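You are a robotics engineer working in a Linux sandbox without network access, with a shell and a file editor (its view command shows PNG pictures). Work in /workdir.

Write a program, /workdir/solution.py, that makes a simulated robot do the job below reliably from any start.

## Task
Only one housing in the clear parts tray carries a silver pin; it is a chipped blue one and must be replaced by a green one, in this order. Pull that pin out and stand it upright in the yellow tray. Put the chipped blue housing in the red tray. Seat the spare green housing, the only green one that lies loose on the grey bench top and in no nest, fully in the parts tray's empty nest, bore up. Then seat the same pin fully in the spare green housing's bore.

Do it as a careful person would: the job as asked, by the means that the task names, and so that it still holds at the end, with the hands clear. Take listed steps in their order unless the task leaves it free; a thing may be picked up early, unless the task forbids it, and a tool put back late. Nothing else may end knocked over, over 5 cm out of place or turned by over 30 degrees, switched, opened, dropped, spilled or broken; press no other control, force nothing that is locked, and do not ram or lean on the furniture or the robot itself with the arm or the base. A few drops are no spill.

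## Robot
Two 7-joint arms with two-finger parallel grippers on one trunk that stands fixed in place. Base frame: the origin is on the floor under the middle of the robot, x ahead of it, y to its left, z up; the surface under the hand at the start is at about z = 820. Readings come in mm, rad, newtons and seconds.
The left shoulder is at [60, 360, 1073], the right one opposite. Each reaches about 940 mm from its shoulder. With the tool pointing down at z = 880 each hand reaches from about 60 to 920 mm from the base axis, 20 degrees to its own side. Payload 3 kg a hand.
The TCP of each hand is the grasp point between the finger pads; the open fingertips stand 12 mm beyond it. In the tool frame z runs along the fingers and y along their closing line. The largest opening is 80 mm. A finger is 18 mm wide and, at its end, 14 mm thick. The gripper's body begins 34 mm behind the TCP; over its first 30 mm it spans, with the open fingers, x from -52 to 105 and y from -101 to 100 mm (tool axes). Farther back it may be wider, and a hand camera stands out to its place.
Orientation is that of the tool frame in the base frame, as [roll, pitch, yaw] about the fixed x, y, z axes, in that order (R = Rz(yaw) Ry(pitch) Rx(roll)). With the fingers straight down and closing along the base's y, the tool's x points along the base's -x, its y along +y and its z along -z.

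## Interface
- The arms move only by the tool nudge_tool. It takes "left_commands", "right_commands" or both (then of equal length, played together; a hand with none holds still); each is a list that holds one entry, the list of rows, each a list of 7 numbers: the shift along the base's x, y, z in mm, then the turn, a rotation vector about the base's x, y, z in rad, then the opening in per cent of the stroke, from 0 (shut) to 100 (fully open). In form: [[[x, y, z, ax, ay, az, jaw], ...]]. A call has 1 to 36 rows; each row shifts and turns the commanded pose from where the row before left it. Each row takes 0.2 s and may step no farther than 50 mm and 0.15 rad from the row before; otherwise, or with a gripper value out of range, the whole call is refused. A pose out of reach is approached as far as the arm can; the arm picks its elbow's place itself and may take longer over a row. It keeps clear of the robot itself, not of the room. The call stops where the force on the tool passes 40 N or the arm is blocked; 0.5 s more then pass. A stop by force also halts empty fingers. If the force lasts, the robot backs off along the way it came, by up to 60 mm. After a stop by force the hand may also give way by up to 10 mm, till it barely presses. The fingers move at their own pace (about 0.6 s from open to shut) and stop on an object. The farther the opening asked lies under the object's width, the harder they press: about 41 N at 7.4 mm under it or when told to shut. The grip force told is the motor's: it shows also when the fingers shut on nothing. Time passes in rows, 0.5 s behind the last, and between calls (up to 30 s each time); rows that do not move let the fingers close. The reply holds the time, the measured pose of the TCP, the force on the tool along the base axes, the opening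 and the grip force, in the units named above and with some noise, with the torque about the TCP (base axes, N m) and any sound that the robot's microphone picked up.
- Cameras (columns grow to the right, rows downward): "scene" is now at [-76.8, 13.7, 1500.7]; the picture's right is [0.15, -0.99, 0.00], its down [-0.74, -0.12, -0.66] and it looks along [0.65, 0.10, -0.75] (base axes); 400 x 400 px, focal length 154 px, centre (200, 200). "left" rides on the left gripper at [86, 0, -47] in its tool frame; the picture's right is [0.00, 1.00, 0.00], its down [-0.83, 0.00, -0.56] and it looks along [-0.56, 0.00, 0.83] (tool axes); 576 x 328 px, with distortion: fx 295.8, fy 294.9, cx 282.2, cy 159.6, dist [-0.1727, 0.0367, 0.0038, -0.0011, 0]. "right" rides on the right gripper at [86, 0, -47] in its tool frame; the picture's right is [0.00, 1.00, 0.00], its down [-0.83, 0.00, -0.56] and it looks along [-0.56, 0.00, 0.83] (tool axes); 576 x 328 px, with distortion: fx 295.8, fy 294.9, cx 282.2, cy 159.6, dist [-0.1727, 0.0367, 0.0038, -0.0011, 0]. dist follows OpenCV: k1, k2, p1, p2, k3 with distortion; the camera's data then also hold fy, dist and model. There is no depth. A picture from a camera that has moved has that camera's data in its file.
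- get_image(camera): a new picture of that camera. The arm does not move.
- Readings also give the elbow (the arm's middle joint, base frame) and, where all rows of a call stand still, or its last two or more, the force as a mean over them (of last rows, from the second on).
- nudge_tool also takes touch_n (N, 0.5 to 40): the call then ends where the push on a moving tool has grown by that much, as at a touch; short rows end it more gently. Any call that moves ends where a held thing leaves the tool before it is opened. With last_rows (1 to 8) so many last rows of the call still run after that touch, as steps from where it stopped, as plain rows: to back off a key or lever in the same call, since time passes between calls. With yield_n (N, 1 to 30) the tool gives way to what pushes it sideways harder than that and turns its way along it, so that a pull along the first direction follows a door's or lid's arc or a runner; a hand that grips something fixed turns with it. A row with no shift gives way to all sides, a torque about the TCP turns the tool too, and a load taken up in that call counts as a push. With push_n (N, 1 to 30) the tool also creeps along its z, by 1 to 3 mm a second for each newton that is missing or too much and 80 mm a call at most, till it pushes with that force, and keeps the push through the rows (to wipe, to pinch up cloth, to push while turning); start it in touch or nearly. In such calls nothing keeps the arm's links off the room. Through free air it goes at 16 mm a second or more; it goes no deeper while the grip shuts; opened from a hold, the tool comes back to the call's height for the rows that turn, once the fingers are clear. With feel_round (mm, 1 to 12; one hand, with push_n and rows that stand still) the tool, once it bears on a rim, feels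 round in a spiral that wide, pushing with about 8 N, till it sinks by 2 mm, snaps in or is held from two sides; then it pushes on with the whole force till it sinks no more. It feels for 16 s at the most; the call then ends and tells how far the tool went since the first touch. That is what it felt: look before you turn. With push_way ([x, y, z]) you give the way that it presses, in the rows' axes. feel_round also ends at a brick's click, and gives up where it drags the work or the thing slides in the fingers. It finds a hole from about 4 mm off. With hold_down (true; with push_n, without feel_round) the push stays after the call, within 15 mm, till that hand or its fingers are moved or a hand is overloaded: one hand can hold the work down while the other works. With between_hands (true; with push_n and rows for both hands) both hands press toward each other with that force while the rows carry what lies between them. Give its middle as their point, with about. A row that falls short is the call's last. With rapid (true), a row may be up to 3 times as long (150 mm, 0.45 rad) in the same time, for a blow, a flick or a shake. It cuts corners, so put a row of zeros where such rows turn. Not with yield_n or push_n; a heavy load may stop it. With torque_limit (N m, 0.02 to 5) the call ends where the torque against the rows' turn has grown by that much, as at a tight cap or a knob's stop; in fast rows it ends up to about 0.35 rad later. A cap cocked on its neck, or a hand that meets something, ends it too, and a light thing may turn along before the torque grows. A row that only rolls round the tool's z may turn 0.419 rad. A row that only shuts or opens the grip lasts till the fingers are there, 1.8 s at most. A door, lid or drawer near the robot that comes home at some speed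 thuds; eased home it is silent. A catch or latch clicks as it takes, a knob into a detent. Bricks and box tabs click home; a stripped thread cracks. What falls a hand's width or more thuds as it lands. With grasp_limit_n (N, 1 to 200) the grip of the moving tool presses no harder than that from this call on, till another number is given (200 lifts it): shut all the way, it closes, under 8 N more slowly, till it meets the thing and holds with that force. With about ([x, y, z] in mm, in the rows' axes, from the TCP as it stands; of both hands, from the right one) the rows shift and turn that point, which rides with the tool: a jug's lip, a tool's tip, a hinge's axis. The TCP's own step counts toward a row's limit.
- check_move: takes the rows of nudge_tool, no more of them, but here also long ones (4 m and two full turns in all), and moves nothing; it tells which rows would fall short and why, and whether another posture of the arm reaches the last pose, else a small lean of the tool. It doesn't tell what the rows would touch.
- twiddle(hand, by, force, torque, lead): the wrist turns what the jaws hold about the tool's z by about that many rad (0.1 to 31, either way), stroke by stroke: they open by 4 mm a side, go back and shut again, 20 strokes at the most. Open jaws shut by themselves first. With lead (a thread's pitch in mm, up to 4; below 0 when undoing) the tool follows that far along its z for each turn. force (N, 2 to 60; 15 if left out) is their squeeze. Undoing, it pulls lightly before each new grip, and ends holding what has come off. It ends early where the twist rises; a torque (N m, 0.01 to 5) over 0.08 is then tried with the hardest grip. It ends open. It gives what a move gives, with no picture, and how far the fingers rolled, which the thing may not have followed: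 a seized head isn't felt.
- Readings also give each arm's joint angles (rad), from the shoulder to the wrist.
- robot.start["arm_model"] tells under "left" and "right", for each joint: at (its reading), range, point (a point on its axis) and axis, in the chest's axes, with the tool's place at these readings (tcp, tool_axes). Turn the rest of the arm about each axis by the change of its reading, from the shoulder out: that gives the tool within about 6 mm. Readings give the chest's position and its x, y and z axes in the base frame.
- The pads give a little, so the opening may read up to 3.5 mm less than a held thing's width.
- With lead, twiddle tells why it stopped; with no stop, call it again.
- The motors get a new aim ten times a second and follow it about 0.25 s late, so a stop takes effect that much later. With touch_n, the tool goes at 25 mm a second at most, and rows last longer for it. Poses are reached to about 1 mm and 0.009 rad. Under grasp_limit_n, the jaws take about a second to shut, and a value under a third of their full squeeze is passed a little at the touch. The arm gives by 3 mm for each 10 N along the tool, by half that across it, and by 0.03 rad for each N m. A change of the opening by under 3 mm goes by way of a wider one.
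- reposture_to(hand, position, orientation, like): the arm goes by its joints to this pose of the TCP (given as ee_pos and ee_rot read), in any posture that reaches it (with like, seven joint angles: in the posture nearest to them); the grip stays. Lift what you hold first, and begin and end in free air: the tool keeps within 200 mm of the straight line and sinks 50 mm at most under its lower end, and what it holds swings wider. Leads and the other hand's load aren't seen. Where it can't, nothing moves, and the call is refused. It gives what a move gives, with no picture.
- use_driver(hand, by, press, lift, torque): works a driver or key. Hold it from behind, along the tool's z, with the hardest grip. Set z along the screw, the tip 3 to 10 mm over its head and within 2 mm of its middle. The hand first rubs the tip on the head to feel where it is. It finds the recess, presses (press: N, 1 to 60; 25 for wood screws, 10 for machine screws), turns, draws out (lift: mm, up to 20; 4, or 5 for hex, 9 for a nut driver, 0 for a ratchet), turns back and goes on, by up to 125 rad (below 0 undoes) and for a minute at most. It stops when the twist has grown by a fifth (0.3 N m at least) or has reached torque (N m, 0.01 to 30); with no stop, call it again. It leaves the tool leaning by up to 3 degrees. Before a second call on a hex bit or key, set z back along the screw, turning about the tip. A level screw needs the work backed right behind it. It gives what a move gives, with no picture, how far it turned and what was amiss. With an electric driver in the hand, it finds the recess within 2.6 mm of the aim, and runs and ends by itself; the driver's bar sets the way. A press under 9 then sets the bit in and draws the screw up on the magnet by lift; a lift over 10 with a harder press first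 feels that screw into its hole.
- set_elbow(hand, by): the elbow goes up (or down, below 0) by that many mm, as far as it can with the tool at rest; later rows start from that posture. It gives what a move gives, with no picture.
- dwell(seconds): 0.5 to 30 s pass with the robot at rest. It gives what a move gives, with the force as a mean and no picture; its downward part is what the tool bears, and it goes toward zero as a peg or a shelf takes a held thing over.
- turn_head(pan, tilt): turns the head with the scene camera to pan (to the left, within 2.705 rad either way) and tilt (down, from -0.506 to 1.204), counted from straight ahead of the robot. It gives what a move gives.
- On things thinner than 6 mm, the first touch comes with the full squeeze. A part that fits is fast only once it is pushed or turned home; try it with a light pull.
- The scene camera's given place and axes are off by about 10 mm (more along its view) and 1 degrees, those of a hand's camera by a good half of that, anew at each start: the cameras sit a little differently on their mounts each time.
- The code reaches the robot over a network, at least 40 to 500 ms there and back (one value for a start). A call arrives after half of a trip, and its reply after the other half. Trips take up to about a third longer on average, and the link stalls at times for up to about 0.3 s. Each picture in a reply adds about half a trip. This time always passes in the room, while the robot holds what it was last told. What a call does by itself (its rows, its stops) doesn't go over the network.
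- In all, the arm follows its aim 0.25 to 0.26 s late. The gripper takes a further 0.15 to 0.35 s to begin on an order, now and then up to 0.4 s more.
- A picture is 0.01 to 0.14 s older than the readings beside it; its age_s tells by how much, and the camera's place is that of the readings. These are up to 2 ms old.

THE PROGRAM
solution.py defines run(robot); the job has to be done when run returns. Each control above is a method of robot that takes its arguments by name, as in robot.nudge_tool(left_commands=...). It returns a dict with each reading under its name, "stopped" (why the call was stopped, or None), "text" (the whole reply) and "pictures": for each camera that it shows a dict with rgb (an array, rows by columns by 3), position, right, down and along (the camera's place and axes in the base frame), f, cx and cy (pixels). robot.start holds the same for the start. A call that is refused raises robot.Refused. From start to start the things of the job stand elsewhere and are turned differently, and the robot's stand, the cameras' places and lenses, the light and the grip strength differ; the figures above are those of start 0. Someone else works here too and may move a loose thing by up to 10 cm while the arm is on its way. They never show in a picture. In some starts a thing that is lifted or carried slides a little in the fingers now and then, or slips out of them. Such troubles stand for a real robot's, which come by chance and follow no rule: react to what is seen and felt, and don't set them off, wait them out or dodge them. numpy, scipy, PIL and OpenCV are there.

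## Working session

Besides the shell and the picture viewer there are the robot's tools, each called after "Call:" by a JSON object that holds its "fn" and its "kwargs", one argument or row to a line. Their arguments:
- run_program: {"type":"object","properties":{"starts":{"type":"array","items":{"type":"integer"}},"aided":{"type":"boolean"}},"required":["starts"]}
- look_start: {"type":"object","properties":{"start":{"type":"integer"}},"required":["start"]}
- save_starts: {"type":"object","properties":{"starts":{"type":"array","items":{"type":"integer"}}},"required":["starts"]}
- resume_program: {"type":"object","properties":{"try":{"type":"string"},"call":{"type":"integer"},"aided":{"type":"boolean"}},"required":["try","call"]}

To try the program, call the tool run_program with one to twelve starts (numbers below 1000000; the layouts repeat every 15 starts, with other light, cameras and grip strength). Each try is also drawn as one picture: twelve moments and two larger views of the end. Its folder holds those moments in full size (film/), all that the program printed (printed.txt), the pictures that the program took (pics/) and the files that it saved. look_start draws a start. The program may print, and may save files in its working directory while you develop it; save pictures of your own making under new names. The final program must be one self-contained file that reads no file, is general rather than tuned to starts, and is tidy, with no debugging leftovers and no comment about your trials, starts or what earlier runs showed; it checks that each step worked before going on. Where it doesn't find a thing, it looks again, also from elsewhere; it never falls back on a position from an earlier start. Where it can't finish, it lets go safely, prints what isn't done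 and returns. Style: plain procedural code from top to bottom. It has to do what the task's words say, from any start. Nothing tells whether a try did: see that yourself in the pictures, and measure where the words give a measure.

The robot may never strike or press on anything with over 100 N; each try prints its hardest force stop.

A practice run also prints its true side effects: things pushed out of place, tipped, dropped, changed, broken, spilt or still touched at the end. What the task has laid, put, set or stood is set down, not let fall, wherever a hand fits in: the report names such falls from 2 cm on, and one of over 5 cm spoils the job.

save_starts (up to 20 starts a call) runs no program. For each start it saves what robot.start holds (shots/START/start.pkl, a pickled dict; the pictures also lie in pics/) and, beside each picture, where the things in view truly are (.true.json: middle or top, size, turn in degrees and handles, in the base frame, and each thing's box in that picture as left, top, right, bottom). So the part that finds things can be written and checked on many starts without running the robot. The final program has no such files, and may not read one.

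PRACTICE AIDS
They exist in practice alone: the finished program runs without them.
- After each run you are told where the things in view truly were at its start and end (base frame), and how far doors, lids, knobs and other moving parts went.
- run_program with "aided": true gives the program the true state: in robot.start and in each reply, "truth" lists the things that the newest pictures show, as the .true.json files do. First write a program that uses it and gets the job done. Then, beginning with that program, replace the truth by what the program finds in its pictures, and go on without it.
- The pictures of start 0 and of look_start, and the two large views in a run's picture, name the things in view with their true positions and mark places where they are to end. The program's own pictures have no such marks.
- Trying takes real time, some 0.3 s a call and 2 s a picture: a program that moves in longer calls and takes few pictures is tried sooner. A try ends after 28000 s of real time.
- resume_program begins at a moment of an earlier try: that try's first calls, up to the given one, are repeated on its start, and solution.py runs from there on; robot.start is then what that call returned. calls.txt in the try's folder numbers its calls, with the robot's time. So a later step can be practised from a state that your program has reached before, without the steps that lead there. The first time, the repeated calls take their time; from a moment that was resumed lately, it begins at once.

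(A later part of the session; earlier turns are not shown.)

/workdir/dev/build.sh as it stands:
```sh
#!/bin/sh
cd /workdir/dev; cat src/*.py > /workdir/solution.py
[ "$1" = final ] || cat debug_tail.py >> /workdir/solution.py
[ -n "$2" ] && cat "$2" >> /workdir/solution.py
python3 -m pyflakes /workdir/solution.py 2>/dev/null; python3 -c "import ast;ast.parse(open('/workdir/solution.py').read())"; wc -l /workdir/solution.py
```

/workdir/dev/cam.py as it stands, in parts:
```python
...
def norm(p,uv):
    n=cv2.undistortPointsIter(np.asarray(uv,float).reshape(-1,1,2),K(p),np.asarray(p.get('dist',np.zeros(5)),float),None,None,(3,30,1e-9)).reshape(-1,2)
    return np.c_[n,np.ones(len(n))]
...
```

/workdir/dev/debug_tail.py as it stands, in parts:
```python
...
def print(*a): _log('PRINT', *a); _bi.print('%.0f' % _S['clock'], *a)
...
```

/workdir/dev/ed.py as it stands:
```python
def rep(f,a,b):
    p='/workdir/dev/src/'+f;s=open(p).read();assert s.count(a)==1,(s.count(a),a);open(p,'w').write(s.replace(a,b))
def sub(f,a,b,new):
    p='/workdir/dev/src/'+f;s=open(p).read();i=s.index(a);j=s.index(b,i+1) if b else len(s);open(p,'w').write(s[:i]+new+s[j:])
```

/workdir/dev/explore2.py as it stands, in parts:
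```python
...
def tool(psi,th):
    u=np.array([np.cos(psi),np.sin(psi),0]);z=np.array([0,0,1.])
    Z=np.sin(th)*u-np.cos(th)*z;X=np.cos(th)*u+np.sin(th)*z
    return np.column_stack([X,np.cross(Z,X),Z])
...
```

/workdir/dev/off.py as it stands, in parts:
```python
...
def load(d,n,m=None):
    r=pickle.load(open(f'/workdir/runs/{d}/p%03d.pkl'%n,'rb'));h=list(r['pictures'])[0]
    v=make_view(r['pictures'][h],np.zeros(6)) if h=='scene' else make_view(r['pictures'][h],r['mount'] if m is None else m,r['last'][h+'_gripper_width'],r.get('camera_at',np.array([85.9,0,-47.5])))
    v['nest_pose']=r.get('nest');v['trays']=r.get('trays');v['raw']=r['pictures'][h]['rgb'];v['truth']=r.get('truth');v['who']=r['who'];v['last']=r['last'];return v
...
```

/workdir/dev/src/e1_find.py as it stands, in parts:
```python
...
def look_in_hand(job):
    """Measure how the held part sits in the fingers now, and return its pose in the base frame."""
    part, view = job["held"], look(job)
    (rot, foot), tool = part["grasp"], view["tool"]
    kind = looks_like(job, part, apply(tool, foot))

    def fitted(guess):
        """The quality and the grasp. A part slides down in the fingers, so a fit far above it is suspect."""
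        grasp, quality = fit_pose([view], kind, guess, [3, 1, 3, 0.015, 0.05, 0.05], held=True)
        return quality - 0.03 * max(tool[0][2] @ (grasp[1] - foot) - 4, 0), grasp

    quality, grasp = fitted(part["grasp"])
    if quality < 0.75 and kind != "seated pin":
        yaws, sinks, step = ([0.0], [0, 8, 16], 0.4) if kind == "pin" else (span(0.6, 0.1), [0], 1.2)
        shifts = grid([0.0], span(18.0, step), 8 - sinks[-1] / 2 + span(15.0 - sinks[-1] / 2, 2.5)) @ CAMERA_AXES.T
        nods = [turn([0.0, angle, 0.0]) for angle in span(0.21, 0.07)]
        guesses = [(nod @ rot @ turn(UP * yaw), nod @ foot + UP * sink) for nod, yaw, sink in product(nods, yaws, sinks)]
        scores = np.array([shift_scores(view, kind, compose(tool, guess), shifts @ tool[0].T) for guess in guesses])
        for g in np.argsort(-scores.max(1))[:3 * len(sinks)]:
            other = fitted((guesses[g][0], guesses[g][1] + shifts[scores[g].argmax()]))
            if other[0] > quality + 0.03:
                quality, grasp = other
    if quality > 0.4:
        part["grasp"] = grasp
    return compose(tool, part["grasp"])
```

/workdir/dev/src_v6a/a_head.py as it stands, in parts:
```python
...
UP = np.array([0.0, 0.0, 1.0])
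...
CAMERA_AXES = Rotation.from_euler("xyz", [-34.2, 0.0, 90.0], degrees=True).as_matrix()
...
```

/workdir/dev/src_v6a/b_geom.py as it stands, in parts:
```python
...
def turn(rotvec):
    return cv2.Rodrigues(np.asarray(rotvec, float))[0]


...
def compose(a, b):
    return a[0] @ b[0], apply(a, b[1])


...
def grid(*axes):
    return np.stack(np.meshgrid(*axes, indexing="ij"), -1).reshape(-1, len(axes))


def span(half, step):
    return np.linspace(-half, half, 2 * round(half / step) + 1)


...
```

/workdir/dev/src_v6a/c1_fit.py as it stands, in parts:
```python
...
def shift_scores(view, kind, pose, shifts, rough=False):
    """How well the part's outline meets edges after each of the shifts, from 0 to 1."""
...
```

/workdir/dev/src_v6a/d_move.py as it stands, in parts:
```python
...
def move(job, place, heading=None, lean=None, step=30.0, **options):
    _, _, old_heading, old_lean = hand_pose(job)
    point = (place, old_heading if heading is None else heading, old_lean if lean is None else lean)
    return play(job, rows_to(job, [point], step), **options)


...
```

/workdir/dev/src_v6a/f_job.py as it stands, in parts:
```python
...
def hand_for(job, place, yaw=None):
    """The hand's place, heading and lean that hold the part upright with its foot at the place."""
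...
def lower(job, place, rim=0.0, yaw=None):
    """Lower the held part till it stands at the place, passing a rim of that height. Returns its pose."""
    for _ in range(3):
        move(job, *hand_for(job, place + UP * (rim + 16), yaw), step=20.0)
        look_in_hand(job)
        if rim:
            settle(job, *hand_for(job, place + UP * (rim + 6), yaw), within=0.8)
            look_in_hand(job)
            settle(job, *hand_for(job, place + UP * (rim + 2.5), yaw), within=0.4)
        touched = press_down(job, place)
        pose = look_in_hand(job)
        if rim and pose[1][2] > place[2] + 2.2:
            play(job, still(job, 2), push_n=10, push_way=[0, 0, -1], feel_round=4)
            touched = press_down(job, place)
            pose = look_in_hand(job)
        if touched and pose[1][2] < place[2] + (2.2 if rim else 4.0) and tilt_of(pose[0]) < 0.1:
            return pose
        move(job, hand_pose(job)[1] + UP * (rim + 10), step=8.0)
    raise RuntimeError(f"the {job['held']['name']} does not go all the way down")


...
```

```bash
cd /workdir/dev; PYTHONPATH=. python3 - <<'EOF'
from ed import *
sub('e1_find.py','        yaws, sinks, step =','        scores = np.array([shift_scores(view, kind, compose(tool','''        # The higher a pin sits, the more of it the fingers hide, so it is sought at several depths.
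        yaws, sinks, step = ([0.0], [0, 8, 16], 0.4) if kind == "pin" else (span(0.6, 0.1), [5], 1.2)
        shifts = grid([0.0], span(18.0, step), span(10.0, 2.5)) @ CAMERA_AXES.T
        nods = [turn([0.0, angle, 0.0]) for angle in span(0.21, 0.07)]
        guesses = [(nod @ rot @ turn(UP * yaw), nod @ foot + UP * sink)
                   for nod, yaw, sink in product(nods, yaws, sinks)]
''')
rep('f_job.py','''        move(job, *hand_for(job, place + UP * (rim + 16), yaw), step=20.0)
        look_in_hand(job)
''','''        move(job, *hand_for(job, place + UP * (rim + 16), yaw), step=5.0, touch_n=8)
        look_in_hand(job)
''')
EOF
export OMP_NUM_THREADS=1 OPENBLAS_NUM_THREADS=1; time python3 t_inhand.py src 2>&1 | grep -v -i "warn\|ret"; python3 - <<'EOF'
import pickle,numpy as np
R=pickle.load(open('/tmp/inhand.pkl','rb'))
for x in R:
    if max(x[3][:4])>3: print(x[0],x[1][14:],round(x[2],2),np.round(x[3],1))
EOF
grep -h " [a-z_>]*lower [lr] " /workdir/runs/030_start12[4-9]/log.txt | sed -E 's/ q \[[^]]*\]//; s/ +/ /g' | cut -c1-150 | head -30
```

```text
pin 72 bad(>3mm) by slide 0,5,10,15,20: [ 3  6  4  6 25] median q 0.82
blue 33 bad(>3mm) by slide 0,5,10,15,20: [0 0 0 0 1] median q 0.84
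green 62 bad(>3mm) by slide 0,5,10,15,20: [0 0 0 0 0] median q 0.89
/workdir/runs/035_start80/p014.pkl [1.8 1.8 1.8 1.8 1.8] 0.55
/workdir/runs/035_start80/p015.pkl [18.8 18.8 18.8 18.7  0.1] 0.69
pin 022_start55/p028.pkl 0.84 [0.1 3.6 0.1 0.  0. ]
pin 022_start59/p063.pkl 0.75 [5.4 5.3 5.3 5.3 5.4]
pin 023_start62/p015.pkl 0.86 [0.1 0.2 4.4 0.  0.8]
pin 023_start64/p015.pkl 0.76 [0.1 6.  0.  0.2 6.5]
pin 024_start71/p016.pkl 0.69 [ 3.4  3.3  3.4  3.4 20. ]
pin 024_start71/p115.pkl 0.92 [0.2 3.4 0.2 0.4 0.3]
pin 025_start74/p015.pkl 0.79 [ 0.   0.1  0.  21.7 22. ]
pin 025_start75/p075.pkl 0.83 [0.  0.2 0.2 6.9 8.2]
pin 035_start80/p023.pkl 0.84 [0.1 0.  0.  4.7 0. ]
pin 035_start80/p015.pkl 0.69 [18.8 18.8 18.8 18.7  0.1]
real	6m3.013s
user	11m50.226s
sys	0m0.553s
grep: /workdir/runs/030_start12[4-9]/log.txt: No such file or directory
```

```bash
cd /workdir/dev; PYTHONPATH=. python3 - <<'EOF'
from ed import *
rep('e1_find.py','''        """The quality and the grasp. A part slides down in the fingers, so a fit far above it is suspect."""
''','''        """The quality and the grasp. A small change is likelier than a large one, and a rise is least likely."""
''')
rep('e1_find.py','''        return quality - 0.03 * max(tool[0][2] @ (grasp[1] - foot) - 4, 0), grasp
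''','''        change = tool[0] @ (grasp[1] - foot)
        return quality - 0.003 * np.linalg.norm(change) - 0.03 * max(change[2] - 4, 0), grasp
''')
EOF
export OMP_NUM_THREADS=1 OPENBLAS_NUM_THREADS=1; time python3 t_inhand.py src pin 2>&1 | grep -v -i "warn\|ret"; ./build.sh dev h_pin.py; awk 'length>120' src/*.py
```

```text
pin 72 bad(>3mm) by slide 0,5,10,15,20: [ 2  4  4  5 26] median q 0.82
blue 0 bad(>3mm) by slide 0,5,10,15,20: [0 0 0 0 0] median q nan
green 0 bad(>3mm) by slide 0,5,10,15,20: [0 0 0 0 0] median q nan
/workdir/runs/035_start80/p014.pkl [1.8 1.8 1.8 1.8 1.8] 0.55
/workdir/runs/035_start80/p015.pkl [0.1 0.1 0.1 0.1 0.1] 0.69
1668 /workdir/solution.py
real	2m40.146s
user	5m10.871s
sys	0m0.390s
```

Call:
{"fn": "run_program", "kwargs": {
  "starts": [80],
  "aided": true
}}

```text
start 80: the program ran to its end; ended at 437 s after 232 calls; force stops 0; side effects: none; picture: runs/036_start80/film.png
truly, at the start (base frame, mm): short aluminium pin middle [871.0, 129.0, 911.0], turned -90.0 degrees; hold tray top [395.0, 208.0, 822.0], turned -44.0 degrees; chipped bearing housing middle [871.0, 129.0, 898.0], turned -90.0 degrees; reject tray middle [590.0, -135.0, 837.0], turned -90.0 degrees; spare bearing housing middle [438.0, -27.0, 830.0], turned 84.0 degrees; middle left green nest top [871.0, 129.0, 887.0], turned -90.0 degrees; bore top [438.0, -27.0, 820.0], turned 104.0 degrees; aluminium pin middle [637.0, -249.0, 853.0], turned -90.0 degrees; inspect button middle [555.0, 262.0, 880.0], slid to -0.0 (shut 0.0, open 4.0); aluminium pin middle [585.0, -301.0, 853.0], turned -90.0 degrees; aluminium pin middle [533.0, -249.0, 853.0], turned -90.0 degrees; recipe dial middle [555.0, 317.0, 880.0], turned to -45.0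 degrees (shut -45.0, open 45.0); bearing housing middle [772.0, -218.0, 898.0], turned -90.0 degrees; bearing housing middle [772.0, -298.0, 898.0], turned -90.0 degrees; laptop power plug middle [540.0, -397.0, 865.0], turned 90.0 degrees; pin block middle [585.0, -275.0, 832.0], turned 0.0 degrees
truly, at the end (base frame, mm): short aluminium pin middle [873.0, 130.0, 911.0], turned -120.0 degrees; hold tray top [395.0, 208.0, 822.0], turned -44.0 degrees; chipped bearing housing middle [590.0, -136.0, 835.0], turned -124.0 degrees; reject tray middle [590.0, -135.0, 837.0], turned -90.0 degrees; spare bearing housing middle [872.0, 131.0, 897.0], turned 90.0 degrees; middle left green nest top [871.0, 129.0, 887.0], turned -90.0 degrees; bore top [872.0, 131.0, 887.0], turned 110.0 degrees; camera data plug middle [540.0, -483.0, 877.0], turned 90.0 degrees; laptop power plug middle [540.0, -397.0, 865.0], turned 90.0 degrees; laptop middle [719.0, -717.0, 973.0], turned -122.0 degrees; aluminium pin middle [585.0, -301.0, 853.0], turned -90.0 degrees; aluminium pin middle [533.0, -249.0, 853.0], turned -90.0 degrees; pin block middle [585.0, -275.0, 832.0], turned 0.0 degrees; hold tray middle [395.0, 208.0, 837.0], turned -44.0 degrees
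truly, parts that move: inspect button slides from 0 (shut) to 4 (open) mm: -0 at the start, -0 to -0 on the way, -0 at the end; recipe dial turns from -45 (shut) to 45 (open) degrees: -45 at the start, -45 to -45 on the way, -45 at the end; beacon switch turns from 0 (shut) to 90 (open) degrees: 90 at the start, 90 to 90 on the way, 90 at the end; camera switch turns from 0 (shut) to 90 (open) degrees: 90 at the start, 90 to 90 on the way, 90 at the end
62 standing the pin in the yellow tray: harness: did not drop
228 seating the pin in the spare housing: the pin slipped out of the fingers
287 seating the pin in the spare housing: the fingers did not shut on the pin
437 The job is done.
```

```bash
cd /workdir/dev; ./build.sh final; cp /workdir/solution.py solution_v6_final.py; rm -rf src_v6; cp -r src src_v6; grep -n "harness\|dev only\|pickle\|open(\|truth" /workdir/solution.py; awk 'length>120' /workdir/solution.py; sed -n '/^def look_in_hand/,/^# -----/p' /workdir/solution.py
```

```text
1580 /workdir/solution.py
1218:        return draw_into_the_open(job, part, pose, heights, points)
1233:def way_into_the_open(part, pose, heights, grasp_points):
1254:def draw_into_the_open(job, part, pose, heights, grasp_points):
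1256:    stroke = way_into_the_open(part, pose, heights, grasp_points)
def look_in_hand(job):
    """Measure how the held part sits in the fingers now, and return its pose in the base frame."""
    part, view = job["held"], look(job)
    (rot, foot), tool = part["grasp"], view["tool"]
    kind = looks_like(job, part, apply(tool, foot))

    def fitted(guess):
        """The quality and the grasp. A small change is likelier than a large one, and a rise is least likely."""
        grasp, quality = fit_pose([view], kind, guess, [3, 1, 3, 0.015, 0.05, 0.05], held=True)
        change = tool[0] @ (grasp[1] - foot)
        return quality - 0.003 * np.linalg.norm(change) - 0.03 * max(change[2] - 4, 0), grasp

    quality, grasp = fitted(part["grasp"])
    if quality < 0.75 and kind != "seated pin":
        # The higher a pin sits, the more of it the fingers hide, so it is sought at several depths.
        yaws, sinks, step = ([0.0], [0, 8, 16], 0.4) if kind == "pin" else (span(0.6, 0.1), [5], 1.2)
        shifts = grid([0.0], span(18.0, step), span(10.0, 2.5)) @ CAMERA_AXES.T
        nods = [turn([0.0, angle, 0.0]) for angle in span(0.21, 0.07)]
        guesses = [(nod @ rot @ turn(UP * yaw), nod @ foot + UP * sink)
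                   for nod, yaw, sink in product(nods, yaws, sinks)]
        scores = np.array([shift_scores(view, kind, compose(tool, guess), shifts @ tool[0].T) for guess in guesses])
        for g in np.argsort(-scores.max(1))[:3 * len(sinks)]:
            other = fitted((guesses[g][0], guesses[g][1] + shifts[scores[g].argmax()]))
            if other[0] > quality + 0.03:
                quality, grasp = other
    if quality > 0.4:
        part["grasp"] = grasp
    return compose(tool, part["grasp"])


# ---------------------------------------------------------------- parts that lie any way up
```

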